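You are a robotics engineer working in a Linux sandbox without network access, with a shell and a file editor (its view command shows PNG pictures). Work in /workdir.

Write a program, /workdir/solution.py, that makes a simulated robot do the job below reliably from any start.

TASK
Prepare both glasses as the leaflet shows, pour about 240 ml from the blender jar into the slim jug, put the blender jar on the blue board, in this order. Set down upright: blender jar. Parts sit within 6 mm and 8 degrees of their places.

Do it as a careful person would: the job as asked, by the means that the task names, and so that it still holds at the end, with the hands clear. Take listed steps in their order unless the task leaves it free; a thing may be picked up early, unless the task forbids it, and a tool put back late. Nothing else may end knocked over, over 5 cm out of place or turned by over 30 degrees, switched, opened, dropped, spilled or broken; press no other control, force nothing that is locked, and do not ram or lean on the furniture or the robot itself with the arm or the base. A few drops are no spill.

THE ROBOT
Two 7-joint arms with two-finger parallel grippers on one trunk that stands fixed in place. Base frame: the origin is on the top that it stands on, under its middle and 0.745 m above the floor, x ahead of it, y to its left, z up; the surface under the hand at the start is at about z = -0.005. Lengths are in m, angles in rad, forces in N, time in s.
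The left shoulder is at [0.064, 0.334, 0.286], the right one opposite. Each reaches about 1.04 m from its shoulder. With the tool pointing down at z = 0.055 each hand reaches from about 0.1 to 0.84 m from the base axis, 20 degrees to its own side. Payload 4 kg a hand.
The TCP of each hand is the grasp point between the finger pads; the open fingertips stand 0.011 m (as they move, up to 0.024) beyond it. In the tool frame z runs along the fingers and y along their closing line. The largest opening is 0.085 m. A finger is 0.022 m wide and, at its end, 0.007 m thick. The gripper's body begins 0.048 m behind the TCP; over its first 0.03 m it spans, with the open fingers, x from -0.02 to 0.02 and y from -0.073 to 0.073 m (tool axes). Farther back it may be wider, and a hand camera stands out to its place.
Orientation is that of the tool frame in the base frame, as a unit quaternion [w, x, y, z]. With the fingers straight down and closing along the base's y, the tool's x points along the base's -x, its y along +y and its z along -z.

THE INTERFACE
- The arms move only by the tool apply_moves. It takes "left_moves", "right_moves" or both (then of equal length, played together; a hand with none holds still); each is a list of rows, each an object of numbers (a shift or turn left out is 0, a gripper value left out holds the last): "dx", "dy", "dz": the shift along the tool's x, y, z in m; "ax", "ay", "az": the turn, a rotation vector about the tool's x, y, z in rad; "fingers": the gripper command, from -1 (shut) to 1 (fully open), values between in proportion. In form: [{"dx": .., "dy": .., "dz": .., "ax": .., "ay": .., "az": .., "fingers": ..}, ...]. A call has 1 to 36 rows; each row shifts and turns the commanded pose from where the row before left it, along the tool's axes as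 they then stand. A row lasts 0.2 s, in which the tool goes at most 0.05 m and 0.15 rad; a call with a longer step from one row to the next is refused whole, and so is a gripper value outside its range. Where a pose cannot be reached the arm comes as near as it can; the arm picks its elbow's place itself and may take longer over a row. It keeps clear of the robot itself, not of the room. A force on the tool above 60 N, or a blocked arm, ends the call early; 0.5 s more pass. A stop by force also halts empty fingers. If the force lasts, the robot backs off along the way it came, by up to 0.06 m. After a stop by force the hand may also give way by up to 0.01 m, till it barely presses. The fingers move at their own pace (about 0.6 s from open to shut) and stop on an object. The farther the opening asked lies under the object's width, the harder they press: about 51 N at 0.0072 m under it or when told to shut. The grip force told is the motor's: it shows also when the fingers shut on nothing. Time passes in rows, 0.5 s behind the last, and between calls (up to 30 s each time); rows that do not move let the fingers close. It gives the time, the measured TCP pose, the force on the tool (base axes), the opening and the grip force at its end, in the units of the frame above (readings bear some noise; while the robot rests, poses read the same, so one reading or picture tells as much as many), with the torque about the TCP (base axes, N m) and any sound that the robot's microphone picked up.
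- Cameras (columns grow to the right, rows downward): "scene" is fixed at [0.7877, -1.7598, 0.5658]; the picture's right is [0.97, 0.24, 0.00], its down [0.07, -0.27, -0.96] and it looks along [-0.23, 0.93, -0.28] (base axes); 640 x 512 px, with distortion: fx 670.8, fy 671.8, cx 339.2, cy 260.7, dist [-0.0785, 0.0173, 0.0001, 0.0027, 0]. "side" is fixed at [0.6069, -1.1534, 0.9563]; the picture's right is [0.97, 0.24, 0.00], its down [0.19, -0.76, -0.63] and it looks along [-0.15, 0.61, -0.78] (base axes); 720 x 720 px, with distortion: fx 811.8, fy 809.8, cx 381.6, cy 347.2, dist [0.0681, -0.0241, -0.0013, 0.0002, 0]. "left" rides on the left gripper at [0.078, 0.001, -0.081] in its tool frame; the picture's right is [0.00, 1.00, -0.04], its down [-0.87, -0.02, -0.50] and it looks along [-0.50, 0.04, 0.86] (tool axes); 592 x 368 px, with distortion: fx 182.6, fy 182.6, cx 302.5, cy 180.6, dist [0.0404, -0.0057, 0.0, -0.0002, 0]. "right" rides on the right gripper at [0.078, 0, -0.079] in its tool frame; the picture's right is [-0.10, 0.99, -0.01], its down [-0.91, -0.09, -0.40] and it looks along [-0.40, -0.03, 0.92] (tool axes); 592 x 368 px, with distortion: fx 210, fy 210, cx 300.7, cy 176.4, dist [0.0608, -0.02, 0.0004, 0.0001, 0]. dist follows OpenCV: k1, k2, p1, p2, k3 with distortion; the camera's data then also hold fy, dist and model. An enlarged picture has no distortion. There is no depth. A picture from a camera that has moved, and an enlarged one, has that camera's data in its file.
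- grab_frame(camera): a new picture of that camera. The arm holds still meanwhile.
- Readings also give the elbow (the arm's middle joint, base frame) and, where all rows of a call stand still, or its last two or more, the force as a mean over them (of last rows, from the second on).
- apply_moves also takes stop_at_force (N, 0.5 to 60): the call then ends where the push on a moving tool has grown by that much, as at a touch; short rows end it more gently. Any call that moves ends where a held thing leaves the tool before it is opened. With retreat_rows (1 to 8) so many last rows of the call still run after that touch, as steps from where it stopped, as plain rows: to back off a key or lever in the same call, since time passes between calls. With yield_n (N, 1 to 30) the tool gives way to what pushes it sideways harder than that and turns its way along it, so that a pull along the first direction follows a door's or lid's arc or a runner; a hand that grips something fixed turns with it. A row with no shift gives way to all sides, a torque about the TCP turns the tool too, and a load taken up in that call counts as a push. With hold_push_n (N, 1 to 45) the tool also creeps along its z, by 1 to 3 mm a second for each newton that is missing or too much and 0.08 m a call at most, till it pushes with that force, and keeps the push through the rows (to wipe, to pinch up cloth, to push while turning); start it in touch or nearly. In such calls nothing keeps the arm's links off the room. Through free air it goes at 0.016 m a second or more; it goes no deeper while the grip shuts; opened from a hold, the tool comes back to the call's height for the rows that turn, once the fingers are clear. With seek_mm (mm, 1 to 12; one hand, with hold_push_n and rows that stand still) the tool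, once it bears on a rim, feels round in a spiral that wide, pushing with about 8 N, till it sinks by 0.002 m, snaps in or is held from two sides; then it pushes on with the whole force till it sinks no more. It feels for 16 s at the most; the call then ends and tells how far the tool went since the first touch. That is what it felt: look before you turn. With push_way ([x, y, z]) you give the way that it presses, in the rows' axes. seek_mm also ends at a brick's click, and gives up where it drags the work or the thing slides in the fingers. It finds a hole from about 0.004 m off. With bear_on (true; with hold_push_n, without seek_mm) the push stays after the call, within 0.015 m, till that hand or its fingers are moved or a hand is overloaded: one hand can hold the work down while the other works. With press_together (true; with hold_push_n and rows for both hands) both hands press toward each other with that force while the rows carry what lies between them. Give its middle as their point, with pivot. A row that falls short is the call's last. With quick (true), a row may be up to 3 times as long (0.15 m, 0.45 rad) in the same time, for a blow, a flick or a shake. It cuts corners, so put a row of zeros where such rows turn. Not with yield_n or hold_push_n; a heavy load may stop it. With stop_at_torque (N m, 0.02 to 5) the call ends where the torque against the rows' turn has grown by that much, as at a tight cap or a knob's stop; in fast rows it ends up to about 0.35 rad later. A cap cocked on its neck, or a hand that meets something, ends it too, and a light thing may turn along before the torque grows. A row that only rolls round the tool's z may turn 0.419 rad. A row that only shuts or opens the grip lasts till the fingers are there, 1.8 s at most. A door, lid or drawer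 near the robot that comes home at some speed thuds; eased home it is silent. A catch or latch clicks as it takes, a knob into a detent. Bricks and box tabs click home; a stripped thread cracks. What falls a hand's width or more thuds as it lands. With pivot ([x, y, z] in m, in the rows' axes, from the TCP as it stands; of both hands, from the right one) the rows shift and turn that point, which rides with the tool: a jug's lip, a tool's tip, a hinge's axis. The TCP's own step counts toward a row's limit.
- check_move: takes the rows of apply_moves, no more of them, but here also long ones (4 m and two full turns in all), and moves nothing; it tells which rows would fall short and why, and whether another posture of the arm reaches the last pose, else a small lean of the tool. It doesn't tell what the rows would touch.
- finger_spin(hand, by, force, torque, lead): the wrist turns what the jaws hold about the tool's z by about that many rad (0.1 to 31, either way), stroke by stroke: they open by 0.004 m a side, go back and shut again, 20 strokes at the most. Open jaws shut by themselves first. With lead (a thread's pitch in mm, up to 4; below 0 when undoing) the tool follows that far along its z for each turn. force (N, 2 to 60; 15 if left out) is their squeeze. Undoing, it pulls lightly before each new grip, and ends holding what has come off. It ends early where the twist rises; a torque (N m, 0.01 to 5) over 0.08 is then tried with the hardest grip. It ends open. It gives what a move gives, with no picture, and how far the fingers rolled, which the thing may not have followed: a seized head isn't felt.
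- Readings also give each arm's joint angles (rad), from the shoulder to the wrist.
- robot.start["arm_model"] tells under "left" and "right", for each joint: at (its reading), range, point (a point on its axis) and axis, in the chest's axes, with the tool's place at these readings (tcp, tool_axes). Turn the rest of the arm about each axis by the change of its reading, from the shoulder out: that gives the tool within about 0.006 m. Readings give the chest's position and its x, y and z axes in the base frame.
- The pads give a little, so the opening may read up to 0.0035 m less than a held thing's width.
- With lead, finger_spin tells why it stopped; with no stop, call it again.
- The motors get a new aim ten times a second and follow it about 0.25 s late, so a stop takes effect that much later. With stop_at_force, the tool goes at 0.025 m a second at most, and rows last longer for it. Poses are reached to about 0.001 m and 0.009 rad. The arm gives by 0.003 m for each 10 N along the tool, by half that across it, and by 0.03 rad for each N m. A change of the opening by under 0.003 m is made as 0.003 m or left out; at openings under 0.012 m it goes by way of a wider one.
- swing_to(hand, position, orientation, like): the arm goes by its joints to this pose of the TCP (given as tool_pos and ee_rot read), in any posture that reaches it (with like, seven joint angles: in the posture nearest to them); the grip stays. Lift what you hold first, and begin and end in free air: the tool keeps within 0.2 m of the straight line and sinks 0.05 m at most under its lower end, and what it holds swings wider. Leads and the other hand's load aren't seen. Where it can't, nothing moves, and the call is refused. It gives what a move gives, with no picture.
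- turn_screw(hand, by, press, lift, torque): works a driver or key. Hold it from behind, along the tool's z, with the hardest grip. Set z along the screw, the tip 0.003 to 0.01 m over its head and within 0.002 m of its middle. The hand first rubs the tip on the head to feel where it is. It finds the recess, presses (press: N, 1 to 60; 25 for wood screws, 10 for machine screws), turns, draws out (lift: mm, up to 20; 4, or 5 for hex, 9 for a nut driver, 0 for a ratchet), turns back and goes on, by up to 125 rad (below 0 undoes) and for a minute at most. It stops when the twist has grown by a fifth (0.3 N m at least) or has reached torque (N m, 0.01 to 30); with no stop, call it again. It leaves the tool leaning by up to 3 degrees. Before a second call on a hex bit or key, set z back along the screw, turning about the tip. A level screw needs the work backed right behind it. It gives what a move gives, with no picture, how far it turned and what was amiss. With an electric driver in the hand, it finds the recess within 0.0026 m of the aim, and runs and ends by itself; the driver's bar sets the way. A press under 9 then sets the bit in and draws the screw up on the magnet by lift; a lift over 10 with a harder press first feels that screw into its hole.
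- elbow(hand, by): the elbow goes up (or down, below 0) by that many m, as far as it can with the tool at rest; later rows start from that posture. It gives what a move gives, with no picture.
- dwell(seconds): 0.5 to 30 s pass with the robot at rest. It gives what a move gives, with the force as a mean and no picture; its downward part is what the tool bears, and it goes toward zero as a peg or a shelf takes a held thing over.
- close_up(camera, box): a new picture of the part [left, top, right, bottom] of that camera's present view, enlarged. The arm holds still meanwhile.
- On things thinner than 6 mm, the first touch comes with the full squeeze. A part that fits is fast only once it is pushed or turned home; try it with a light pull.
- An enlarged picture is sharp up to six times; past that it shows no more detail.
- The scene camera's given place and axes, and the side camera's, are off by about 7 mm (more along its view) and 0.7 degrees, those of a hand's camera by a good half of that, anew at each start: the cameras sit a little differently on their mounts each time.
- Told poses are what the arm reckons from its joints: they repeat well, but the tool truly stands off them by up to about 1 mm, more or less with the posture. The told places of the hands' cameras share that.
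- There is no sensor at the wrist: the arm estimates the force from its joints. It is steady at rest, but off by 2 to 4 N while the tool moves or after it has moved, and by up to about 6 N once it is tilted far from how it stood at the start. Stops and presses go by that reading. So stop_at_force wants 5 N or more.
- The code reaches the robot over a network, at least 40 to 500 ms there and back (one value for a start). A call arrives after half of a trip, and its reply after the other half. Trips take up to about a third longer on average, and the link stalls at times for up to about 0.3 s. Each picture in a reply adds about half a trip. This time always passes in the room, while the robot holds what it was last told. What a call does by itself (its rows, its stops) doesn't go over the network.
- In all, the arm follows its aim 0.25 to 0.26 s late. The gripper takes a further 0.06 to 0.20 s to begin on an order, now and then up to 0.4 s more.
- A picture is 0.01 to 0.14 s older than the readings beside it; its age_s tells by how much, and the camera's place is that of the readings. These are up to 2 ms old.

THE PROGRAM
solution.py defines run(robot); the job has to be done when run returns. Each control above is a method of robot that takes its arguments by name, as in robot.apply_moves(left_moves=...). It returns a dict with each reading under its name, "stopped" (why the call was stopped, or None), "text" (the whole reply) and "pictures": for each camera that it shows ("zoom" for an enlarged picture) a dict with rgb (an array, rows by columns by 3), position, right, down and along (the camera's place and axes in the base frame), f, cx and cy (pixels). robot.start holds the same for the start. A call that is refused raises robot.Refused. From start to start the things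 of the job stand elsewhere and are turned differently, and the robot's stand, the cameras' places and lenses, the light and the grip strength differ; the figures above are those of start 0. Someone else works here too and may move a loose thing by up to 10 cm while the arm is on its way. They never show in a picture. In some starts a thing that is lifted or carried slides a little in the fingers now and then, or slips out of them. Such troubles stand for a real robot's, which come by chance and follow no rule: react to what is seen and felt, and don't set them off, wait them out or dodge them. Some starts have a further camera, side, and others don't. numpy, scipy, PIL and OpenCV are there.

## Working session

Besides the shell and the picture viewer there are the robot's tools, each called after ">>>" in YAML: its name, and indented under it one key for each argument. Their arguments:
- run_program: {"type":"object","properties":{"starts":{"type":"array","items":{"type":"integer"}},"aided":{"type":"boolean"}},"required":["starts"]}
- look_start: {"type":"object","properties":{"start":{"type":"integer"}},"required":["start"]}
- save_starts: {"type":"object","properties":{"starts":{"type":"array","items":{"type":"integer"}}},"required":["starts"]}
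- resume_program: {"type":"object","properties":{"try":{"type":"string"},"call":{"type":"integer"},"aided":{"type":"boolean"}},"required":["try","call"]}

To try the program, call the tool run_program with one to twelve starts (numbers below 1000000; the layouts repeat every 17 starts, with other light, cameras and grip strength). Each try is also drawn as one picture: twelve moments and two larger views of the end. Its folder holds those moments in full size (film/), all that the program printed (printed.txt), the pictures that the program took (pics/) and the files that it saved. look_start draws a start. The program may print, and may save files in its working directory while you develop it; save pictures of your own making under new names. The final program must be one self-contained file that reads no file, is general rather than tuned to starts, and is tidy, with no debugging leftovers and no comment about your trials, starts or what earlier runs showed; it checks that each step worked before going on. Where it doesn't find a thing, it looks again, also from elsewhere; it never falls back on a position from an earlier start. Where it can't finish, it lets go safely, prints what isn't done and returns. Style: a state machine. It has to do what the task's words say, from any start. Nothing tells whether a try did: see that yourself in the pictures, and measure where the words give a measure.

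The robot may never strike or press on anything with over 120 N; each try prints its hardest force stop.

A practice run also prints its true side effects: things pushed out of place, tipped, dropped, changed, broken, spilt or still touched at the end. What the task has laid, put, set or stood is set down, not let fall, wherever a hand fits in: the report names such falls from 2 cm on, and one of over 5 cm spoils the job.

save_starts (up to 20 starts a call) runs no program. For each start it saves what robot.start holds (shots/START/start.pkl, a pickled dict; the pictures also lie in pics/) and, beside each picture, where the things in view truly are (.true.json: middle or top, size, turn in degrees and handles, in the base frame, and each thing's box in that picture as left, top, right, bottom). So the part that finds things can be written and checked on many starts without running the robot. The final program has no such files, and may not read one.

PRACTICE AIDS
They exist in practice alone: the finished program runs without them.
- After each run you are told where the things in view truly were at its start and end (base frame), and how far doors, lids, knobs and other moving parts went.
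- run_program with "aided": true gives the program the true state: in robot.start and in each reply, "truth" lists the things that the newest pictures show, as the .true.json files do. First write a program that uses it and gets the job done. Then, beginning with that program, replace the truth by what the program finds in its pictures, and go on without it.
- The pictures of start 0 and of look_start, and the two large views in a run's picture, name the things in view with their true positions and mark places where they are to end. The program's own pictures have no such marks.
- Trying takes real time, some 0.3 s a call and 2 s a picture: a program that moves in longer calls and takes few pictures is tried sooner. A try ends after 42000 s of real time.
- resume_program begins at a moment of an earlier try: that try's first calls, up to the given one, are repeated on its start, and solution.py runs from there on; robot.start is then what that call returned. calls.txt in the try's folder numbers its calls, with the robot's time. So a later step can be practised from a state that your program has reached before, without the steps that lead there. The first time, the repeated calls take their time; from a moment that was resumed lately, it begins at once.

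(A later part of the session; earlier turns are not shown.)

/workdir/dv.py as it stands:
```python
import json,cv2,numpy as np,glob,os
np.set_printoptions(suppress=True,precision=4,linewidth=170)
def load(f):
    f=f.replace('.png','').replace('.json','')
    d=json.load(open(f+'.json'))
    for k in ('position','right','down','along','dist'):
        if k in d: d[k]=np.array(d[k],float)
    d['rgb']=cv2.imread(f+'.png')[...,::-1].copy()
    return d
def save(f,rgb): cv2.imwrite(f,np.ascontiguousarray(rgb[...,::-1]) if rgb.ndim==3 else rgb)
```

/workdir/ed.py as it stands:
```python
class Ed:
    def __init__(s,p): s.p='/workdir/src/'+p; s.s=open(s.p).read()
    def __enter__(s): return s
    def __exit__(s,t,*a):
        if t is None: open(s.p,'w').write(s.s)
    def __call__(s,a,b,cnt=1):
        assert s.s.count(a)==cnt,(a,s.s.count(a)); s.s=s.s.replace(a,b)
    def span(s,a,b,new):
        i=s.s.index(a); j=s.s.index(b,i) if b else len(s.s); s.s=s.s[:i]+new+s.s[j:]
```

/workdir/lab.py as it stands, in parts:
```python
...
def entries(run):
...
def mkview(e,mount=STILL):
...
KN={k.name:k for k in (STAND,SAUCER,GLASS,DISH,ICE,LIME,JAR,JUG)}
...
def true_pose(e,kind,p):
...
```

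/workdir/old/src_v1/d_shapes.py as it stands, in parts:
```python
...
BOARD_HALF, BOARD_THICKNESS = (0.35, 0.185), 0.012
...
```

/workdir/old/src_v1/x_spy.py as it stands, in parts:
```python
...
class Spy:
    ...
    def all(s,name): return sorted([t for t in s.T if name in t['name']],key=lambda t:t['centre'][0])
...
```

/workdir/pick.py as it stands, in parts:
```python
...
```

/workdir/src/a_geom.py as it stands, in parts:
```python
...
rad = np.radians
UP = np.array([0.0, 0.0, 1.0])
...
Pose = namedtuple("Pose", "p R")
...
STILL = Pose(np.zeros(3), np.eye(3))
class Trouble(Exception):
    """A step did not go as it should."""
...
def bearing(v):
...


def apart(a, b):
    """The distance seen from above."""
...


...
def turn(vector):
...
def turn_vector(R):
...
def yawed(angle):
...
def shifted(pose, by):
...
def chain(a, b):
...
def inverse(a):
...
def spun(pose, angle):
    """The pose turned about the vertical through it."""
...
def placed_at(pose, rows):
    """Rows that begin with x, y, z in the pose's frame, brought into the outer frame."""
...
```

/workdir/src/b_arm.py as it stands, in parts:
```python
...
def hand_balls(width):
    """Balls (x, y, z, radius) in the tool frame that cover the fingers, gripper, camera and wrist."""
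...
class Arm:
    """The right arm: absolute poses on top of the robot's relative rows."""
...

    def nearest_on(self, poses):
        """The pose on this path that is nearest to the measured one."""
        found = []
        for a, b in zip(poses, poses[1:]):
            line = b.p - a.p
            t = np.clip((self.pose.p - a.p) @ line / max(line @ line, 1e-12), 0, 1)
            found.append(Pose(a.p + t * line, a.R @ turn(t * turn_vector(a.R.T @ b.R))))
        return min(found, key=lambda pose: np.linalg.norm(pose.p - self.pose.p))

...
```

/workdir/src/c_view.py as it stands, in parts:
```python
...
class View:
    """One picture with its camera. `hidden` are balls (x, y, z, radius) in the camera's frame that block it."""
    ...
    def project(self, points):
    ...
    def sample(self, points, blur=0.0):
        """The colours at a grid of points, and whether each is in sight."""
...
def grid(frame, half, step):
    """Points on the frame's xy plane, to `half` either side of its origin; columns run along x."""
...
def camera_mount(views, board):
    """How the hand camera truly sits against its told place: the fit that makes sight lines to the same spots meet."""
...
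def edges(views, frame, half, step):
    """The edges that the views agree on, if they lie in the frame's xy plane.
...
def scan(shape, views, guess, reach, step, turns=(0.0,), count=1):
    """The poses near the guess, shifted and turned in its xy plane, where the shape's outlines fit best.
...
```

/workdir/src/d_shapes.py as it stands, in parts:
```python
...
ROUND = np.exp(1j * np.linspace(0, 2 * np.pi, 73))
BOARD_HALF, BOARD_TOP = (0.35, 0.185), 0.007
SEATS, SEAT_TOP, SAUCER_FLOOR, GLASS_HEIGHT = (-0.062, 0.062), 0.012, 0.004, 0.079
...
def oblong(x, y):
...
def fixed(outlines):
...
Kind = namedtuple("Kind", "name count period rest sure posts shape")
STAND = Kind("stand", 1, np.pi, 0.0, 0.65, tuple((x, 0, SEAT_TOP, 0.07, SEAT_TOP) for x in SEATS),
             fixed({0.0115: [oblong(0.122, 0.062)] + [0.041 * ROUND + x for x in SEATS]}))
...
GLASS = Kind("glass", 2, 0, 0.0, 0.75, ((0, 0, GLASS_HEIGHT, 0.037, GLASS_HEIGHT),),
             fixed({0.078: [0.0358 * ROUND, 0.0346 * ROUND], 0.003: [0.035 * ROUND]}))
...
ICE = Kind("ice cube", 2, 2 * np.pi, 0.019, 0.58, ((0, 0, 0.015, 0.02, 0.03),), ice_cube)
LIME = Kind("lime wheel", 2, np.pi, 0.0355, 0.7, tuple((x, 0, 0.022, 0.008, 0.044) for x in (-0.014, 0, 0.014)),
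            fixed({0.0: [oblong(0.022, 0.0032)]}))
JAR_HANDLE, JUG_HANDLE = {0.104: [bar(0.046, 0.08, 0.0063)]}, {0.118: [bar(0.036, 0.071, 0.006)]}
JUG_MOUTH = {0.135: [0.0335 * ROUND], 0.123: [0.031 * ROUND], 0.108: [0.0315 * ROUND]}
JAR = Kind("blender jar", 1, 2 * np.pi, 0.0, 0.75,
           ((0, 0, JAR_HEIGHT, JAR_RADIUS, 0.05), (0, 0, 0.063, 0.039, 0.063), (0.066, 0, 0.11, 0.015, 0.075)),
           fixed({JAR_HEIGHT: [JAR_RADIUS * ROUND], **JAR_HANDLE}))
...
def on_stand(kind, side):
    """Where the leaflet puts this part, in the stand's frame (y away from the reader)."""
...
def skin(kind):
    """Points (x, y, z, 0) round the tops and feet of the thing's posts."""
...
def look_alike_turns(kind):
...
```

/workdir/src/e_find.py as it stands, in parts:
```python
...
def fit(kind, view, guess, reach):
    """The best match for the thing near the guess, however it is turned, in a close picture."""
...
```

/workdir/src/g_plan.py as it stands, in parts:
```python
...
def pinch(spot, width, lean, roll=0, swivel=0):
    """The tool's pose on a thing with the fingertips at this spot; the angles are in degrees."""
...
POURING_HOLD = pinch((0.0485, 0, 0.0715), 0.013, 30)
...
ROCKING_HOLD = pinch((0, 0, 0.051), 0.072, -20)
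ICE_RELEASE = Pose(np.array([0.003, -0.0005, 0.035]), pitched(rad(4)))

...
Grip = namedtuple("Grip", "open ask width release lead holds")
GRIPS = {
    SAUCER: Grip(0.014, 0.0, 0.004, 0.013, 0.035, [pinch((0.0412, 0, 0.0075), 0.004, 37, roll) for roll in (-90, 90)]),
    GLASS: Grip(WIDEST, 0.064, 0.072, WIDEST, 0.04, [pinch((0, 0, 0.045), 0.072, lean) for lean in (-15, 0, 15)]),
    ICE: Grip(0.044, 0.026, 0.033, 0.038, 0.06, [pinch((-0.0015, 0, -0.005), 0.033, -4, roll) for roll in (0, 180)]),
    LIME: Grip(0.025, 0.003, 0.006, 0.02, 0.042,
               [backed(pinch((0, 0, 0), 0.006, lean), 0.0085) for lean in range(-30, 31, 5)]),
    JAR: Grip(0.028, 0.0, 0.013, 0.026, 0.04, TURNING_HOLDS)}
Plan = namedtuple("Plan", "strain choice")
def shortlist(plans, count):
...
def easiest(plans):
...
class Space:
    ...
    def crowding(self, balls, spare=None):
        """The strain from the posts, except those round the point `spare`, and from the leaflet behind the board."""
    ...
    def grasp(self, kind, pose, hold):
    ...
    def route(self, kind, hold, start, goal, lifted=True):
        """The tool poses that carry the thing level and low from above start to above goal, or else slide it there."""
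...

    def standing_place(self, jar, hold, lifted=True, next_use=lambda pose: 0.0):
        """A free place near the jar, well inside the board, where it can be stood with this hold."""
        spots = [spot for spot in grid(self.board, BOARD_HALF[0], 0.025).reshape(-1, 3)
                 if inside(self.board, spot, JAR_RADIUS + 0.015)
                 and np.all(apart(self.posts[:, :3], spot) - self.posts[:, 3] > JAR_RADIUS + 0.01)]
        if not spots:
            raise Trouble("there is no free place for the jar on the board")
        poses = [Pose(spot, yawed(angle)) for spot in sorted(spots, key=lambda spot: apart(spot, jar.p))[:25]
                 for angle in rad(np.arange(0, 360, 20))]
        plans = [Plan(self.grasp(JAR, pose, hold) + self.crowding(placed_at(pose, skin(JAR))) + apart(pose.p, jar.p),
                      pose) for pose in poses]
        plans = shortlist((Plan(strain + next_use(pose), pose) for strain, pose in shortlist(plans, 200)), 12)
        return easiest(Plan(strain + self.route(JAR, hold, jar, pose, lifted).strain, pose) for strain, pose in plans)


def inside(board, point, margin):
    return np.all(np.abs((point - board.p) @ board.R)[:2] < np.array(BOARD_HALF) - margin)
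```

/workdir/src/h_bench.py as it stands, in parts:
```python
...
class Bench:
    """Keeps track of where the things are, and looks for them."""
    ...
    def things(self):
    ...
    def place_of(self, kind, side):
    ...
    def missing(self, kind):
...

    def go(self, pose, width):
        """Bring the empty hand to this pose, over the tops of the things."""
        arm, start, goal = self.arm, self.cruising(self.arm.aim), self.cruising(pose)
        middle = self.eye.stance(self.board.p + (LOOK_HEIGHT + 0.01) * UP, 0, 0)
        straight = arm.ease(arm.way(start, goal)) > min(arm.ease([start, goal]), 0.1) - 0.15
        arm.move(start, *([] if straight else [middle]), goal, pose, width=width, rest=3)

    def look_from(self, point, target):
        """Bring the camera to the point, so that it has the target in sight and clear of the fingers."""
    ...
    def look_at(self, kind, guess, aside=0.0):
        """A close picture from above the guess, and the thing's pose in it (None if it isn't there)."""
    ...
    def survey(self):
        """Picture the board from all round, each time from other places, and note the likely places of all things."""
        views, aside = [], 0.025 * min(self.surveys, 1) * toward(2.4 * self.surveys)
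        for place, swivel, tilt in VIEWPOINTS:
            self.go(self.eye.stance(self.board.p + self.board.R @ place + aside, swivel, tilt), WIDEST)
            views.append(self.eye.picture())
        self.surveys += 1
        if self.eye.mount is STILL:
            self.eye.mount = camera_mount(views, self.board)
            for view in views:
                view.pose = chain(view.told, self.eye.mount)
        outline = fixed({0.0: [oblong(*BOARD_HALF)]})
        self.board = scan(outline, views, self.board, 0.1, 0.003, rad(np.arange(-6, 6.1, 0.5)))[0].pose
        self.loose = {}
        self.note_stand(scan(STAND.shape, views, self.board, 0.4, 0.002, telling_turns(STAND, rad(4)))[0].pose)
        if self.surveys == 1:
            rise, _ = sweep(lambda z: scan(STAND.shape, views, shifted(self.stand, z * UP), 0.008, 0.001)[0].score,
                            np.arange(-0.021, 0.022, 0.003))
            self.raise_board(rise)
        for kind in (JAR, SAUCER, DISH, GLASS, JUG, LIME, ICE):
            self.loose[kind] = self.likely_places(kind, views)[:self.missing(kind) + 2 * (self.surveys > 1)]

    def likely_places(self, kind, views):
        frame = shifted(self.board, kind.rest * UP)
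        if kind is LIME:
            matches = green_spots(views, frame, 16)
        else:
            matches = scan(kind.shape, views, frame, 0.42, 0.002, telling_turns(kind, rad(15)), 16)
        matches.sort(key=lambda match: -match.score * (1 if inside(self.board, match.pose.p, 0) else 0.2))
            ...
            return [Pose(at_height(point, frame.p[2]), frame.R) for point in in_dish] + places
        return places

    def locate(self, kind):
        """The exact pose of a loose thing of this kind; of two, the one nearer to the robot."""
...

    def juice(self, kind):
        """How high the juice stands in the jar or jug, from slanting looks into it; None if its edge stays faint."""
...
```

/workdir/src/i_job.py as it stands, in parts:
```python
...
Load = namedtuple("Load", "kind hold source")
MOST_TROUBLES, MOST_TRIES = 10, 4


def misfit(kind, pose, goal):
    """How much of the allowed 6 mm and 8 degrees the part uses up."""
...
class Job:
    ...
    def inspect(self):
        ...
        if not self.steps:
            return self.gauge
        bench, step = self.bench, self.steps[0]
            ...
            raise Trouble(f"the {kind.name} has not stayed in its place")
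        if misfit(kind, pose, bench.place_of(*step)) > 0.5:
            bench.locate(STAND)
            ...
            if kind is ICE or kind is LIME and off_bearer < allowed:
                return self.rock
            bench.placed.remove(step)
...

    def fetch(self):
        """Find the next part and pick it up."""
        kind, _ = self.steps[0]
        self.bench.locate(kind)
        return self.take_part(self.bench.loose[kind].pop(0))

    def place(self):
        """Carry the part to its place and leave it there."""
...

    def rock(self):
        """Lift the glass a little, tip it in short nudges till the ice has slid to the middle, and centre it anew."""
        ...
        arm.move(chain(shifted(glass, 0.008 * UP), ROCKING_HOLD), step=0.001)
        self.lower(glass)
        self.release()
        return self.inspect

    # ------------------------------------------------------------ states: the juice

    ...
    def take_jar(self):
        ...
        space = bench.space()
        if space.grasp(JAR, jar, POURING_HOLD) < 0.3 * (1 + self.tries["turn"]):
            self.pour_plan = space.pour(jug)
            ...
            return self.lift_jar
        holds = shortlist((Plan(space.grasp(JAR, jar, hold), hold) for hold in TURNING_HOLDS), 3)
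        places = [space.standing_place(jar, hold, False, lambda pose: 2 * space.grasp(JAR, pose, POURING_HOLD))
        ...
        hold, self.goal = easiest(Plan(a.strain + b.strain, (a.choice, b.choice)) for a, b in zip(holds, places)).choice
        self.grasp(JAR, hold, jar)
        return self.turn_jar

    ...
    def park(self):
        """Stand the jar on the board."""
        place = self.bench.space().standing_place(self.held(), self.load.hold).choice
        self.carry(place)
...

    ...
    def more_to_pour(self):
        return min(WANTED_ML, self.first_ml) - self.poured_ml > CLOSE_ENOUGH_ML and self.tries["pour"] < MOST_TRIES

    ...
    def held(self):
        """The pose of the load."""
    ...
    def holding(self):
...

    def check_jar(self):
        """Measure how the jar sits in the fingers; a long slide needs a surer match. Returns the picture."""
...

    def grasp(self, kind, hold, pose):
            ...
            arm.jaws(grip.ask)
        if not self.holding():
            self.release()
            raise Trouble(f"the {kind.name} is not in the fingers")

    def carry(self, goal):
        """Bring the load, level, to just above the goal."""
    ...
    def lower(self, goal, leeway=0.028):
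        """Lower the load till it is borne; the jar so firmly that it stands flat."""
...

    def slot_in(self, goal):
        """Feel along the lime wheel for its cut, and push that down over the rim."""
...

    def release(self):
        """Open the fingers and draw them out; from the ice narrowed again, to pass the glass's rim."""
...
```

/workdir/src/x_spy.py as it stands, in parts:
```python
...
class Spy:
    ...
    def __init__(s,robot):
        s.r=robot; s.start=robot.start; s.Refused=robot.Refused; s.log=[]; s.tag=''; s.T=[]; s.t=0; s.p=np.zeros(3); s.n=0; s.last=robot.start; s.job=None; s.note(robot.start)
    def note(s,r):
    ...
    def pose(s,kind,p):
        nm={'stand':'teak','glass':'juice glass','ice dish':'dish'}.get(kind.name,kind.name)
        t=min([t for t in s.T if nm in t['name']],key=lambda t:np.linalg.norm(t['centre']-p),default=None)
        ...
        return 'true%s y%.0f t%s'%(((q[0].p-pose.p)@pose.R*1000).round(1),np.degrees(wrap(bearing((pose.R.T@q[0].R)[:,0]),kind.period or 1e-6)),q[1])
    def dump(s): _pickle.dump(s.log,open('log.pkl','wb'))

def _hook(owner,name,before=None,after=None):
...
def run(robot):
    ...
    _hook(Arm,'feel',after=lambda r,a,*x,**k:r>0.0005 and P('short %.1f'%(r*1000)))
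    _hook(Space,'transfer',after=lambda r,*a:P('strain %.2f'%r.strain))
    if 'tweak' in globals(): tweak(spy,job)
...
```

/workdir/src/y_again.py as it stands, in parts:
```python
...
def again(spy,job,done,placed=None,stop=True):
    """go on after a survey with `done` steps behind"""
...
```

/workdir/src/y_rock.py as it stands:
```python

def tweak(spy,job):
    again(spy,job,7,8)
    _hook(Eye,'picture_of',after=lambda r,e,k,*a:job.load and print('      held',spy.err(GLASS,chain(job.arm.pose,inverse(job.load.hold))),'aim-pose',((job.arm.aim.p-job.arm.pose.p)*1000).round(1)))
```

```bash
cd /workdir && cat > t31.py <<'EOF'
from lab import *
np.set_printoptions(suppress=True,precision=1,linewidth=200)
R=sorted(glob.glob('runs/027_*')+glob.glob('runs/026_*')+glob.glob('runs/024_*')+glob.glob('runs/020_*'))
OUT=fixed({0.0115:[oblong(0.122,0.062)]})
A=[]
for r in R:
    o=[]
    for e in entries(r):
        g=e.get('guess')
        if e['tag']!='inspect' or not g or g[0] not in('glass','saucer'): continue
        v=mkview(e,Pose(*e['mount'])); k=KN[g[0]]
        st=true_pose(e,STAND,g[1]); tp=true_pose(e,k,g[1])
        dz=g[1][2]-tp.p[2]
        guess=Pose(st.p+[0.003,-0.002,dz],st.R@yawed(0.01))
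        f=fit(k,v,Pose(g[1],g[2]),0.02).pose
        m=scan(OUT,[v],guess,0.02,0.001,rad(np.arange(-4,4.1,1)))[0]
        m=scan(OUT,[v],m.pose,0.002,0.0005,rad(np.arange(-1,1.1,0.25)))[0]
        ds=(chain(m.pose,chain(inverse(st),tp)).p-tp.p)@st.R*1000; dg=(f.p-tp.p)@st.R*1000
        o.append([*ds[:2],*(dg-ds)[:2],np.degrees(bearing((st.R.T@m.pose.R)[:,0])),m.score*10])
    if o: o=np.array(o); A+=list(o); print(r[5:],len(o),'mean',o.mean(0),'maxabs',np.abs(o).max(0),'min score',o[:,5].min().round(1))
print(np.std(A,0))
EOF
time python t31.py
```

```text
020_start13 20 mean [-0.1 -0.7  1.1  0.2  0.1  9.6] maxabs [ 1.9  1.1  3.   1.   0.2 11.2] min score 7.9
020_start22 16 mean [-1.6  0.1  0.8  0.1  0.4  8.3] maxabs [2.8 1.6 3.1 1.5 0.5 9.1] min score 7.3
020_start3 15 mean [-1.   2.   0.3 -0.5  0.1  9. ] maxabs [ 2.4  3.8  2.1  2.3  0.1 10.2] min score 7.5
024_start15 16 mean [-1.3  1.7  1.1 -0.4  0.   9.4] maxabs [ 2.6  2.1  2.8  1.   0.1 10.6] min score 8.2
024_start6 14 mean [ 0.5 -0.9  0.8  0.3 -0.4  9.3] maxabs [ 1.7  1.7  2.   1.1  0.5 10.3] min score 8.0
026_start10 15 mean [-1.1  0.7  0.6 -0.6 -0.3  7.9] maxabs [2.7 1.2 2.4 1.6 0.4 8.3] min score 7.4
026_start16 16 mean [-0.9 -1.1  1.2  0.4  0.2  9.4] maxabs [ 1.9  1.4  2.8  1.6  0.3 10.2] min score 8.9
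026_start23 17 mean [-1.   0.6  1.4 -0.1 -0.1  8.5] maxabs [16.4  1.1 13.4  3.9  0.6 10.1] min score 2.6
026_start26 22 mean [-0.8  1.7 -0.1 -1.1  0.2  7.8] maxabs [ 9.8  2.1 11.6  2.7  0.4  9. ] min score 2.6
027_start10 17 mean [-1.3  0.5  1.1 -0.3  0.3  8. ] maxabs [4.5 6.5 4.1 1.2 0.5 9.3] min score 3.0
027_start12 14 mean [-0.7  0.6  0.4 -0.5  0.4  9. ] maxabs [ 1.8  2.6  1.9  2.9  0.5 10. ] min score 8.5
027_start23 14 mean [-0.6 -0.   0.9  0.1  0.1  9.1] maxabs [ 1.6  0.3  2.6  1.4  0.2 10.3] min score 7.6
027_start26 14 mean [-0.4  1.4  0.  -1.4  0.3  7.8] maxabs [2.5 1.9 2.1 2.1 0.4 8.6] min score 7.0
027_start7 14 mean [-1.9  0.4  1.1 -0.2  0.3  8.3] maxabs [3.5 1.2 2.4 0.7 0.5 9. ] min score 7.4
027_start8 14 mean [-0.1  1.1  1.4 -0.9  0.2  7.4] maxabs [0.7 2.5 3.2 2.3 0.4 7.7] min score 7.0
[1.8 1.1 1.7 0.9 0.3 1.2]
real	1m28.010s
user	1m24.671s
sys	0m4.484s
```

```bash
cd /workdir && cat > t32.py <<'EOF'
from lab import *
import json
np.set_printoptions(suppress=True,precision=1,linewidth=200)
r='runs/029_start102'
F=[f for f in sorted(glob.glob(r+'/pics/*.png')) if '/000_' not in f]
bd=Pose(np.array([0.481,-0.581,0.007]),yawed(rad(-46)))
cam=Pose(np.array([0.078,0,-0.079]),np.array([[-0.10,0.99,-0.01],[-0.91,-0.09,-0.40],[-0.40,-0.03,0.92]]).T)
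def hid(w):
    b=hand_balls(w)+(0,0,0,0.006); return placed_at(inverse(cam),b[b[:,2]>-0.085])
mount=camera_mount([View(load(f),STILL,hid(0.085)) for f in F[2:10]],bd)
print(mount.p*1000,np.degrees(turn_vector(mount.R))*10)
st=Pose(np.array([0.495,-0.567,0.0065]),yawed(rad(-46)))
for K,off in ((range(65,71),(-3.8,2)),(range(75,78),(-2,3)),(range(82,85),(-3,4))):
  for k in K:
    v=View(load(F[k]),mount,hid(0.072)); mid=chain(st,shifted(on_stand(ICE,1),np.array([*off,8])/1000))
    m=fit(ICE,v,mid,0.016)
    print(k,'%.2f'%m.score,(m.pose.p-mid.p)@st.R*1000,'%.1f'%np.degrees(bearing((st.R.T@m.pose.R)[:,0])))
EOF
python t32.py; for r in runs/02[0-7]_*; do awk -v r=$r '/^ROCK/{f=1;print r} /^(FETCH|GAUGE|PLACE)/{f=0} f&&/fit ice|lower/' $r/printed.txt | sed 's/fit ice cube//; s/ w 0.*F/ F/' | cut -c1-100; done | head -90
```

```text
[ 0.4  0.8 -2.9] [-5.   3.6  1.5]
65 0.78 [-2.4 -0.8  0. ] -0.6
66 0.77 [-2.  -0.9 -0. ] -1.0
67 0.78 [-1.6 -0.3 -0. ] -0.6
68 0.77 [-1.6 -0.1  0. ] -0.9
69 0.81 [ 1.8 -6.1  0. ] -1.3
70 0.83 [ 1.1 -4.6  0. ] -0.5
75 0.80 [ 1.4 -5.8  0. ] -0.7
76 0.79 [ 1.1 -6.1  0. ] -0.5
77 0.83 [ 2. -5. -0.] -0.0
82 0.78 [ 1.7 -6.   0. ] 2.2
83 0.80 [ 1.7 -6.4  0. ] 2.3
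84 0.81 [ 1.5 -4.3  0. ] 2.7
runs/020_start13
   126  0.57 [16.4 -1.6] -9 true[-17.6  -1.    0.1] y0 t0
   128 lower b-20 s0 f0 F [ 1.9 -0.7  5.4] true[0.3 0.2 2.6] y0 t0 j3 0.6
   132  0.83 [-1.3 -1.7] -10 true[-1.2  0.7  0.1] y1 t0
runs/020_start13
   138  0.57 [16.3 -0.4] -2 true[-18.2  -0.3   0.1] y-7 t0
   140 lower b-20 s0 f0 F [1.2 0.6 2.1] true[-0.5  0.   2.3] y-0 t0 j3 0.5
   144  0.82 [-1.8 -2.6] -10 true[-1.7  0.8  0.1] y1 t0
runs/020_start13
   150  0.50 [ -1.5 -16. ] -178 true[  0.7 -15.4   0.1] y169 t0
   152 lower b-20 s0 f0 F [-0.1 -0.5  1. ] true[ 0.5 -0.2  0.2] y0 t0 j3 0.5
   156  0.85 [-2.3 -3.3] -10 true[-0.9  1.1  0.1] y1 t0
runs/020_start13
   162  0.60 [-4.3 -2. ] -8 true[1.4 0.1 0.1] y-1 t0
   164  0.69 [-2.9 -3.3] -2 true[0.7 0.8 0.1] y2 t0
   166  0.67 [-3.2 -3.7] -2 true[1.1 1.2 0.1] y0 t0
   168  0.68 [-3.6 -3. ] -1 true[1.5 0.5 0.1] y1 t0
   170  0.68 [-1.5 -2.2] -1 true[1.2 1.  0.1] y0 t0
   172  0.69 [-1.7 -0.7] -0 true[1.1 0.8 1.1] y-0 t0
   174 lower b-20 s0 f0 F [1.7 0.4 4.6] true[-0.9  0.1  0.7] y0 t0 j3 0.5
   178  0.86 [-0.5 -2.3] -1 true[-0.7  1.   0.1] y1 t0
runs/020_start22
   105  0.72 [-2.4 -4.6] 3 true[-0.9  1.   0. ] y1 t0
   107  0.71 [-1.5 -2.6] 5 true[-1.1  1.2  0. ] y-1 t0
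   109  0.74 [-2.1 -2.1] -1 true[-0.6  0.6  0. ] y0 t0
   111  0.72 [-1.1 -1.2] -0 true[-0.9  0.4  0. ] y-0 t0
   113 lower b-20 s0 f0 F [2.1 1.5 0.4] true[-2.2 -0.3  1.3] y-0 t0 j3 0.0
   117  0.76 [-2.4 -0.2] -1 true[0.3 0.1 0. ] y0 t0
runs/020_start22
   139  0.78 [-1.  -2.2] -4 true[0.4 0.2 0. ] y-0 t0
   141  0.75 [-0.3 -2.2] -1 true[-0.3  0.2  0. ] y0 t0
   143 lower b-20 s0 f0 F [1.2 0.5 3. ] true[-2.5  0.3  1.8] y0 t0 j3 -0.0
   147  1.06 [-0.4 -2.3] -0 true[1.1 0.6 0. ] y-0 t0
runs/020_start3
   154  0.59 [ -3.1 -13.6] -12 true[-0.1  4.9 -0.1] y7 t0
   156  0.59 [ -0.3 -14.1] -1 true[-0.5  5.4 -0.1] y7 t0
   158  0.75 [-1.8 -5.8] 6 true[ 0.8 -1.6  0.9] y0 t0
   160  0.65 [ -2.1 -13. ] -4 true[ 0.3  5.  -0.1] y4 t0
   162  0.67 [ -0.6 -13.1] -1 true[-0.3  5.7 -0.1] y6 t0
   164  0.74 [-1.5 -5. ] 4 true[ 0.5 -2.3 -0.1] y-0 t0
   166  0.66 [ -2.5 -12.7] -4 true[-0.1  5.3 -0.1] y5 t0
   168  0.66 [ -1.2 -12.8] -1 true[ 0.3  5.5 -0.1] y5 t0
   170  0.81 [-2.6 -2. ] 4 true[ 0.9 -1.9 -0.1] y0 t0
   172  0.78 [-2.4 -1.6] -0 true[ 0.  -1.5 -0.1] y1 t0
   174  0.76 [-2.  -1.6] -1 true[ 0.4 -2.2 -0.1] y2 t0
   176  0.75 [-2.4  0.5] -1 true[ 0.8 -2.9  0.9] y2 t0
   178  0.77 [-1.2  0.1] -2 true[ 1.  -2.4 -0.1] y3 t0
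   180 lower b-20 s0 f0 F [-0.5  0.   2.6] true[-1.3  0.1  1.5] y0 t0 j3 -0.2
   184  0.78 [-0.6 -1.2] 0 true[ 0.2 -1.4 -0.1] y1 t0
runs/024_start15
   128  0.66 [-1.   0.6] -7 true[ 0.9 -2.6  1. ] y1 t0
   130  0.67 [-0.3 -0.6] 0 true[ 0.6 -0.9  0. ] y0 t0
   132 lower b-20 s0 f0 F [ 0.5 -1.   3.8] true[-2.2 -0.1  1.3] y-0 t0 j3 0.5
   136  0.81 [-0.2 -1.2] -0 true[ 0.5 -1.2  1. ] y0 t0
runs/026_start16
   125  0.76 [-5.1  3.4] -14 true[ 1.1 -0.3 -0.1] y-1 t0
   127  0.74 [-5.1  1.6] -4 true[ 0.2  0.6 -0.1] y1 t0
   129  0.72 [-5.3  2.7] -0 true[ 1.1  0.1 -0.1] y1 t0
   131  0.69 [-4.8  1.6] -0 true[ 0.6 -0.1 -0.1] y1 t0
   133  0.70 [-3.9  1.1] -1 true[ 0.4  1.1 -0.1] y2 t0
   135  0.70 [-4.3  2. ] -0 true[ 0.9  0.2 -0.1] y1 t0
   137  0.73 [-3.7  1.7] -0 true[ 1.  -0.2 -0.1] y1 t0
   139  0.71 [-2.2 -0.7] 0 true[ 0.1  1.5 -0.1] y0 t0
   141 lower b-20 s0 f0 F [-0.8  0.5  1.2] true[-1.5 -0.7  2.4] y-0 t0 j3 0.4
   145  0.80 [-2.5 -0.3] 1 true[-0.3  1.2  0.9] y0 t0
runs/026_start23
   120  0.65 [-3.9  0.7] -12 true[ 0.5 -1.   0.5] y2 t0
   122  0.63 [-3.8 -0.1] 1 true[ 0.4 -1.7  0.5] y0 t0
   124  0.62 [-3.6  0.2] 2 true[ 0.8 -1.2  0.5] y-1 t0
   126  0.61 [-3.2 -0.3] 2 true[ 0.4 -0.7  0.5] y-1 t0
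   128  0.62 [-1.9 -0.3] 1 true[-0.1 -1.2  0.5] y-0 t0
   130 lower b-20 s0 f0 F [ 0.  -0.6  0.4] true[ 1.6  0.2 -0.1] y-0 t0 j3 0.1
   134  0.92 [-1.9 -1.3] 2 true[-1.1 -0.5  0.5] y-1 t0
runs/026_start23
   156  0.62 [-5.  -2.2] -7 true[ 1.  -0.3 -0.5] y0 t0
   158  0.65 [-4.3 -3.1] 0 true[ 0.3  0.5 -0.5] y-0 t0
   160  0.66 [-4.9 -2.9] 0 true[ 0.3 -0.5 -0.5] y-0 t0
   162  0.67 [-4.  -1.4] -1 true[ 0.6 -0.5  0.5] y1 t0
   164  0.61 [-2.4 -2.2] 1 true[ 1.2 -0.1 -0.5] y-1 t0
   166  0.63 [-2.  -1.7] 1 true[ 0.1  0.  -0.5] y-1 t0
   168  0.65 [-1.7 -1. ] 2 true[ 1.1 -0.4 -0.5] y-2 t0
   170 lower b-20 s0 f0 F [0.7 0.3 0.6] true[-1.   0.3  0.4] y0 t0 j3 0.6
   174  0.93 [-0.7 -1.4] 0 true[-0.5  0.5  0.5] y-1 t0
runs/026_start26
   132  0.52 [14.5 -5.1] 6 true[-9.1  2.  -3.4] y-2 t0
   134 lower b-20 s0 f0 F [ 0.6 -0.8  0.1] true[-2.  -0.  -3.9] y0 t0 j3 -0.0
   138  0.82 [ 4.7 -3. ] 4 true[ 0.6 -0.1 -3.4] y-0 t0
runs/026_start26
   144  0.51 [14.3 -3.6] 89 true[ 0.3  8.9 -3.4] y-85 t0
   146 lower b-20 s0 f0 F [0.4 0.  0.2] true[-1.4 -0.3 -4.2] y-0 t0 j3 -0.0
```

```bash
cd /workdir
python - <<'EOF'
from ed import Ed
with Ed('b_arm.py') as e:
    e('''    def nearest_on(self, poses):''','''    def settle(self):
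        """Stops blur where the commanded pose is. At rest in free air it lies near the measured one."""
        miss = chain(inverse(self.aim), self.pose)
        self.aim = chain(self.aim, Pose(miss.p / 2, turn(turn_vector(miss.R) / 2)))

    def nearest_on(self, poses):''')
with Ed('h_bench.py') as e:
    e('''width=width, rest=3)
''','''width=width, rest=3)
        arm.settle()
''')
with Ed('i_job.py') as e:
    e('''MOST_TROUBLES, MOST_TRIES = 10, 4
''','''MOST_TROUBLES, MOST_POURS = 10, 4
# The misfit that is let pass at the first look at a placed part, at the second and so on.
LEEWAYS = (0.55, 0.65, 0.7, 0.75, 0.8, 0.9, np.inf)
''')
    e('''self.tries["pour"] < MOST_TRIES''','''self.tries["pour"] < MOST_POURS''')
    e.span('''        if misfit(kind, pose, bench.place_of(*step)) > 0.5:''','''                return self.rock''','''        leeway = LEEWAYS[min(self.tries[step], len(LEEWAYS) - 1)]
        self.tries[step] += 1
        if misfit(kind, pose, bench.place_of(*step)) > leeway + 0.15:
            bench.locate(STAND)
        off_bearer, off_stand = misfit(kind, pose, self.goal), misfit(kind, pose, bench.place_of(*step))
        if off_bearer > leeway or off_stand > leeway + 0.15:
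            if kind is ICE or kind is LIME and off_bearer < misfit(GLASS, self.goal, bench.place_of(*step)):
''')
    e('''        self.lower(glass)
        self.release()
''','''        self.lower(glass)
        self.release()
        if (LIME, side) in bench.placed:
            self.steps[:1] = (LIME, side), (ICE, side)
''')
with Ed('x_spy.py') as e:
    e('''    _hook(Space,'transfer',''','''    _hook(Arm,'settle',lambda a:spy.miss.append([spy.n,*(a.pose.p-a.aim.p)*1000,*np.degrees(turn_vector(a.pose.R@a.aim.R.T))]))
    _hook(Space,'transfer',''')
    e('''s.log=[]; s.tag''','''s.log=[]; s.miss=[]; s.tag''')
    e('''def dump(s): ''','''def dump(s): np.save('miss.npy',s.miss); ''')
EOF
./build.sh; awk '$3=="s" && $4=="swing_to"' runs/029_start103/calls.txt | head -8; python - <<'EOF'
r='/workdir/runs/029_start103'
C=[l.split() for l in open(r+'/calls.txt')]
P=[c for c in C if c[3] in('close_up','grab_frame')]
print([(k,c[0],c[3][0]) for k,c in enumerate(P)][40:75])
EOF
```

```text
4 11.5 s swing_to
57 157.0 s swing_to
131 337.0 s swing_to
135 347.9 s swing_to
149 391.6 s swing_to
153 402.2 s swing_to
157 412.9 s swing_to
179 459.1 s swing_to
[(40, '129', 'c'), (41, '133', 'c'), (42, '137', 'c'), (43, '139', 'c'), (44, '151', 'c'), (45, '155', 'c'), (46, '159', 'c'), (47, '161', 'c'), (48, '165', 'c'), (49, '167', 'c'), (50, '169', 'c'), (51, '171', 'c'), (52, '177', 'c'), (53, '181', 'c'), (54, '185', 'c'), (55, '187', 'c'), (56, '191', 'c'), (57, '193', 'c'), (58, '195', 'c'), (59, '201', 'c'), (60, '205', 'c'), (61, '207', 'c'), (62, '209', 'c'), (63, '219', 'g'), (64, '221', 'g'), (65, '223', 'g'), (66, '225', 'g'), (67, '227', 'g'), (68, '229', 'g'), (69, '231', 'g'), (70, '233', 'g'), (71, '235', 'c'), (72, '237', 'c'), (73, '239', 'c'), (74, '249', 'c')]
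```

```bash
cd /workdir && sed -n 205,220p runs/029_start103/calls.txt | tr '\n' ';'; grep -c swing_to runs/029_start103/calls.txt; python pick.py 029_start103 3 62 64 69 72 73 76 77 78 87
```

```text
205 515.1 s close_up;206 518.5 s apply_moves;207 518.9 s close_up;208 526.5 s apply_moves;209 526.9 s close_up;210 530.2 s apply_moves;211 532.0 s apply_moves;212 534.2 s apply_moves;213 537.8 s apply_moves;214 539.2 s apply_moves;215 541.0 s apply_moves;216 542.1 s apply_moves;217 544.8 s swing_to;218 547.5 s apply_moves;219 547.8 s grab_frame;220 552.6 s apply_moves;42
```

View /workdir/tmp/pick.png

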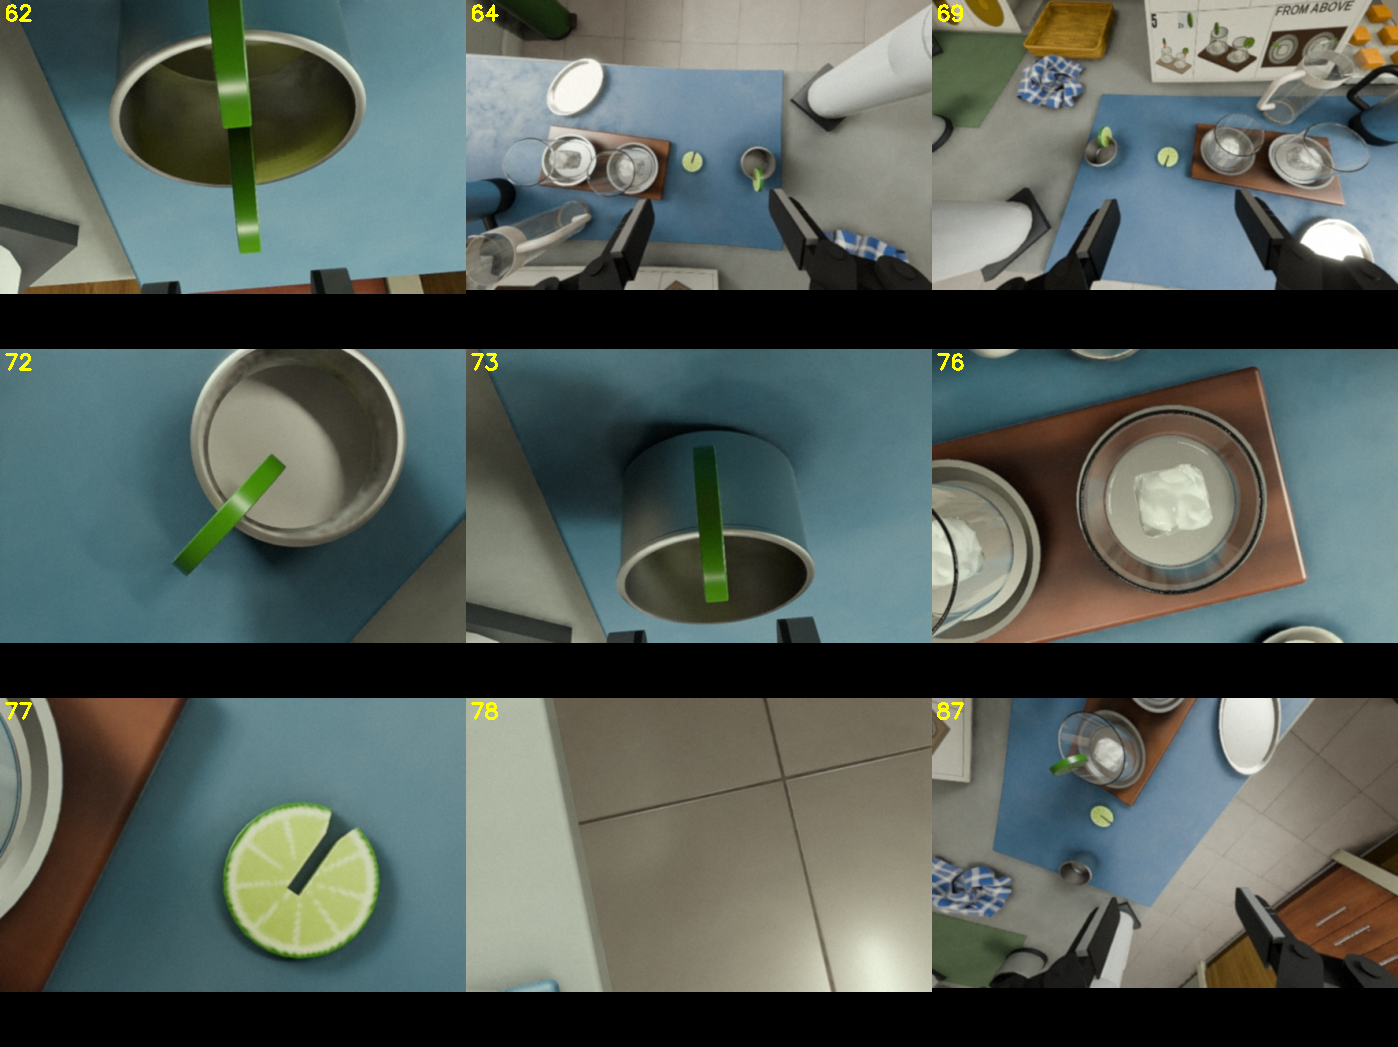

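```bash
cd /workdir && python - <<'EOF'
from ed import Ed
with Ed('d_shapes.py') as e:
    e('''BOARD_HALF, BOARD_TOP = (0.35, 0.185), 0.007''','''BOARD_HALF, BOARD_TOP, BOARD_THICKNESS = (0.35, 0.185), 0.007, 0.012''')
    e('''JAR_HANDLE, JUG_HANDLE =''','''# A lime wheel that has fallen on its face, with its cut toward -y.
FALLEN = Kind("fallen lime wheel", 0, 2 * np.pi, 0.003, 0.8, ((0, 0, 0.003, 0.022, 0.006),),
              fixed({0.003: [0.022 * ROUND, 0.0208 * ROUND], 0.0029: [oblong(0.002, 0.0115) - 0.0075j]}))
JAR_HANDLE, JUG_HANDLE =''')
with Ed('g_plan.py') as e:
    e('''ICE_RELEASE =''','''# On a fallen lime wheel's edges, leaning so far back that the hand clears the glass once the wheel is stood up.
RIGHTING_HOLD = pinch((0, -0.0075, 0.0067), 0.044, 57, swivel=90)
STOOD_UP = Pose(np.zeros(3), turn([np.pi / 2, 0, 0]))
ICE_RELEASE =''')
    e('''    JAR: Grip(''','''    FALLEN: Grip(0.054, 0.039, 0.044, 0.05, 0.042,
                 [pinch((0, 0, -0.002), 0.044, 0, swivel=swivel) for swivel in range(0, 360, 15) if abs(swivel % 180 - 90) > 20]),
    JAR: Grip(''')
    e.span('''    def standing_place(''','''def inside(''','''    def free_place(self, kind, start, hold, lifted=True, next_hold=None):
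        """A free place near the thing, well inside the board, where this hold can leave it and the next can take it."""
        def own_strain(pose):
            return self.grasp(kind, pose, hold) + self.crowding(placed_at(pose, skin(kind))) + apart(pose.p, start.p)

        spots = [spot + kind.rest * UP for spot in grid(self.board, BOARD_HALF[0], 0.025).reshape(-1, 3)
                 if inside(self.board, spot, 0.06) and np.all(apart(self.posts[:, :3], spot) - self.posts[:, 3] > 0.055)]
        if not spots:
            raise Trouble(f"there is no free place for the {kind.name} on the board")
        poses = [Pose(spot, yawed(angle)) for spot in sorted(spots, key=lambda spot: apart(spot, start.p))[:25]
                 for angle in rad(np.arange(0, 360, 20))]
        plans = shortlist((Plan(own_strain(pose), pose) for pose in poses), 200)
        if next_hold:
            plans = [Plan(strain + 2 * self.grasp(kind, pose, next_hold), pose) for strain, pose in plans]
        return easiest(Plan(strain + self.route(kind, hold, start, pose, lifted).strain, pose)
                       for strain, pose in shortlist(plans, 12))

    def turning(self, kind, start, next_hold, lifted):
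        """A hold, and a place to bring the thing to with it, so that the next hold can be reached."""
        holds = shortlist((Plan(self.grasp(kind, start, hold), hold) for hold in GRIPS[kind].holds), 3)
        places = [self.free_place(kind, start, hold, lifted, next_hold) for _, hold in holds]
        return easiest(Plan(a.strain + b.strain, (a.choice, b.choice)) for a, b in zip(holds, places)).choice


''')
with Ed('h_bench.py') as e:
    e('''JUG, LIME, ICE):''','''JUG, FALLEN, LIME, ICE):''')
    e('''        if kind is LIME:
            matches''','''        if kind in (LIME, FALLEN):
            matches''')
    e('''        return places

''','''        if kind is FALLEN:
            return [pose if inside(self.board, pose.p, 0) else shifted(pose, -BOARD_THICKNESS * UP) for pose in places]
        return places

''')
    e.span('''    def locate(self, kind):''','''    def juice(''','''    def confirm(self, kind):
        """The exact pose of a loose thing of this kind at one of its likely places, the nearer first; or None."""
        places, count = self.loose[kind], self.missing(kind)
        places[:count] = sorted(places[:count], key=lambda pose: apart(pose.p, self.arm.shoulder))
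        while places:
            _, pose = self.look_at(kind, places[0])
            if pose and apart(pose.p, places[0].p) > 0.012:
                _, pose = self.look_at(kind, pose)
            if pose and all(apart(pose.p, self.place_of(*part).p) > 0.025 for part in self.placed):
                places[0] = pose
                return pose
            del places[0]
        return None

    def locate(self, kind):
        """The same, with new surveys if it is at none of them."""
        for attempt in range(3):
            if attempt:
                self.survey()
            pose = self.confirm(kind)
            if pose:
                return pose
        raise Trouble(f"no {kind.name} is found")

''')
with Ed('i_job.py') as e:
    e('''        kind, _ = self.steps[0]
        self.bench.locate(kind)
''','''        kind, _ = self.steps[0]
        if kind is LIME and self.bench.confirm(FALLEN):
            return self.take_fallen
        self.bench.locate(kind)
''')
    e('''    def rock(self):''','''    def take_fallen(self):
        """Take a fallen lime wheel by its edges. If the hold for righting it can't be reached, turn it first."""
        lime, space = self.bench.loose[FALLEN].pop(0), self.bench.space()
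        if space.grasp(FALLEN, lime, RIGHTING_HOLD) < 0.3 * (1 + self.tries[FALLEN]):
            self.grasp(FALLEN, RIGHTING_HOLD, lime)
            return self.right_fallen
        hold, place = space.turning(FALLEN, lime, RIGHTING_HOLD, lifted=True)
        self.grasp(FALLEN, hold, lime)
        self.tries[FALLEN] += 1
        self.set_down(place)
        return self.fetch

    def right_fallen(self):
        """Stand the lime wheel up in the air and set it on the glass."""
        space = self.bench.space()
        goals = [chain(spun(self.goal, angle), STOOD_UP) for angle in look_alike_turns(LIME)]
        goal = easiest(Plan(space.grasp(FALLEN, goal, RIGHTING_HOLD), goal) for goal in goals).choice
        self.bench.go(chain(shifted(goal, GRIPS[FALLEN].lead * UP), RIGHTING_HOLD))
        self.check_grip()
        self.slot_in(goal)
        self.bench.placed.add(self.steps[0])
        self.release()
        return self.inspect

    def rock(self):''')
    e.span('''        holds = shortlist((Plan(space.grasp(JAR''','''        self.grasp(JAR, hold, jar)''','''        hold, self.goal = space.turning(JAR, jar, POURING_HOLD, lifted=False)
''')
    e('''self.tries["turn"]''','''self.tries[JAR]''',2)
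    e.span('''        place = self.bench.space().standing_place(''','''        return self.gauge''','''        self.set_down(self.bench.space().free_place(JAR, self.held(), self.load.hold).choice)
''')
    e('''        if not self.holding():
            raise Trouble(f"the {kind.name} has slipped out")
''','''        self.check_grip()
''')
    e('''    def check_jar(self):''','''    def check_grip(self):
        if not self.holding():
            raise Trouble(f"the {self.load.kind.name} has slipped out")

    def check_jar(self):''')
    e('''    def slot_in(self, goal):''','''    def set_down(self, place):
        self.carry(place)
        self.lower(place)
        self.bench.loose[self.load.kind] = [place]
        self.release()

    def slot_in(self, goal):''')
with Ed('h_bench.py') as e:
    e('''    def go(self, pose, width):
        """Bring the empty hand to this pose, over the tops of the things."""''','''    def go(self, pose, width=None):
        """Bring the hand to this pose, over the tops of the things."""''')
open('src/y_lime.py','w').write('''
def tweak(spy,job):
    again(spy,job,6)
    for nm in ('take_fallen','right_fallen'): _hook(Job,nm,lambda j,nm=nm:print(nm.upper(),spy.n))
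    _hook(Job,'grasp',after=lambda r,j,k,*a:k is FALLEN and print([t for t in spy.T if 'lime' in t['name']]))
    _hook(Job,'slot_in',after=lambda r,j,*a:(print([t for t in spy.T if 'lime' in t['name']]),side_zoom(spy,j.goal.p,0.07)))
    _hook(Job,'release',after=lambda r,j,*a:print([(t['centre'],t['tilt']) for t in spy.T if 'lime' in t['name']]))
def side_zoom(spy,p,half,cam='scene'):
    v=View(spy.start['pictures'][cam]); c=v.project(np.array(p)); r=half*v.focal[0]/np.linalg.norm(p-v.pose.p); h,w=v.rgb.shape[:2]
    spy.close_up(camera=cam,box=[int(max(c[0]-r*1.25,0)),int(max(c[1]-r,0)),int(min(c[0]+r*1.25,w)),int(min(c[1]+r,h))])
''')
with Ed('x_spy.py') as e:
    e("'ice dish':'dish'}","'ice dish':'dish','fallen lime wheel':'lime'}")
EOF
./build.sh src/x_spy.py src/y_again.py src/y_lime.py
cat > t33.py <<'EOF'
from lab import *
np.set_printoptions(suppress=True,precision=2,linewidth=200)
r='runs/029_start103'
F=[f for f in sorted(glob.glob(r+'/pics/*.png'),key=lambda f:int(f.split('/')[-1].split('_')[0])) if '/000_' not in f]
v=View(load(F[77])); g=Pose(np.array([0.359,-0.444,0.005]),np.eye(3))
t=time.time(); m=fit(FALLEN,v,g,0.02); print(m.score,m.pose.p*1000,np.degrees(bearing(m.pose.R[:,0])),time.time()-t,'as LIME',fit(LIME,v,shifted(g,0.0325*UP),0.02).score)
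rgb=v.sample(grid(shifted(m.pose,0.003*UP),0.03,0.0001))[0].astype(np.uint8).copy()
for ls in FALLEN.shape(UP).values():
    for l in ls: cv2.polylines(rgb,[np.int32(np.c_[l.real,l.imag]*1e4+300)],False,(255,0,0))
save('tmp/a.png',rgb)
v=View(load(F[72])); print('upright as FALLEN',fit(FALLEN,v,Pose(np.array([0.292,-0.331,0.005]),np.eye(3)),0.02).score)
o=[]
for r in sorted(glob.glob('runs/027_*')):
    for e in entries(r):
        g=e.get('guess')
        if g and e['pos'][2]>0.17 and g[0] in('lime wheel',): o.append(fit(FALLEN,mkview(e,Pose(*e['mount'])),Pose(g[1]-0.0325*UP,g[2]),0.02).score)
print(np.sort(o)[::-1][:8])
EOF
python t33.py
```

```text
1.2858475 [ 357.75 -440.28    5.  ] -61.62723062585036 0.19951462745666504 as LIME 0.6094492
upright as FALLEN 0.5779017
[0.61 0.61 0.61 0.57 0.56 0.53 0.53 0.53]
```

View /workdir/tmp/a.png

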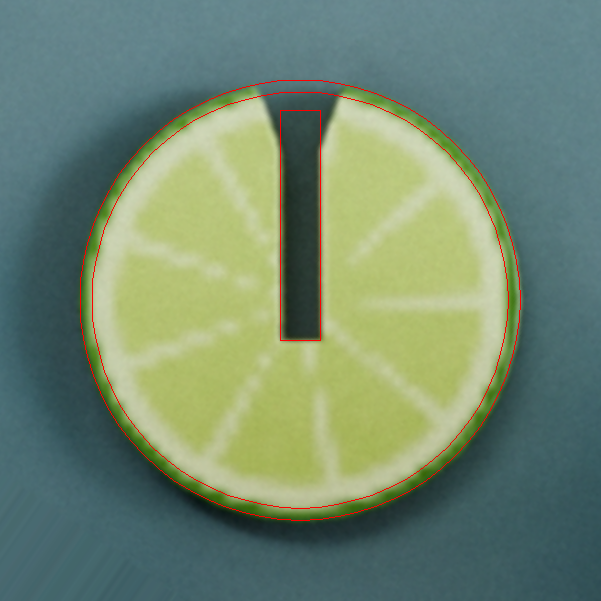

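```bash
cd /workdir && grep -h "fit lime" runs/02[0-7]_*/printed.txt | awk '{print $5}' | sort -n | head -8 | tr '\n' ' '; python - <<'EOF'
from ed import Ed
with Ed('d_shapes.py') as e:
    e('''fixed({0.003: [0.022 * ROUND, 0.0208 * ROUND], 0.0029: [oblong(0.002, 0.0115) - 0.0075j]}))''','''fixed({0.003: [0.022 * ROUND, 0.0208 * ROUND, oblong(0.002, 0.01) - 0.006j]}))''')
    e('''np.pi, 0.0355, 0.7, ''','''np.pi, 0.0355, 0.8, ''')
with Ed('g_plan.py') as e:
    e('''[pinch((0, 0, -0.002), 0.044, 0, swivel=swivel) for swivel in range(0, 360, 15) if abs(swivel % 180 - 90) > 20]''',
      '''[pinch((0, 0, -0.002), 0.044, 0, roll, swivel) for roll in (0, 180) for swivel in range(-60, 61, 15)]''')
EOF
./build.sh src/x_spy.py src/y_again.py src/y_lime.py; awk 'length>120{print FILENAME": "FNR": "length}' src/[a-w]_*.py
```

```text
1.07 1.10 1.10 1.12 1.18 1.21 1.27 1.27 src/g_plan.py: 118: 121
```

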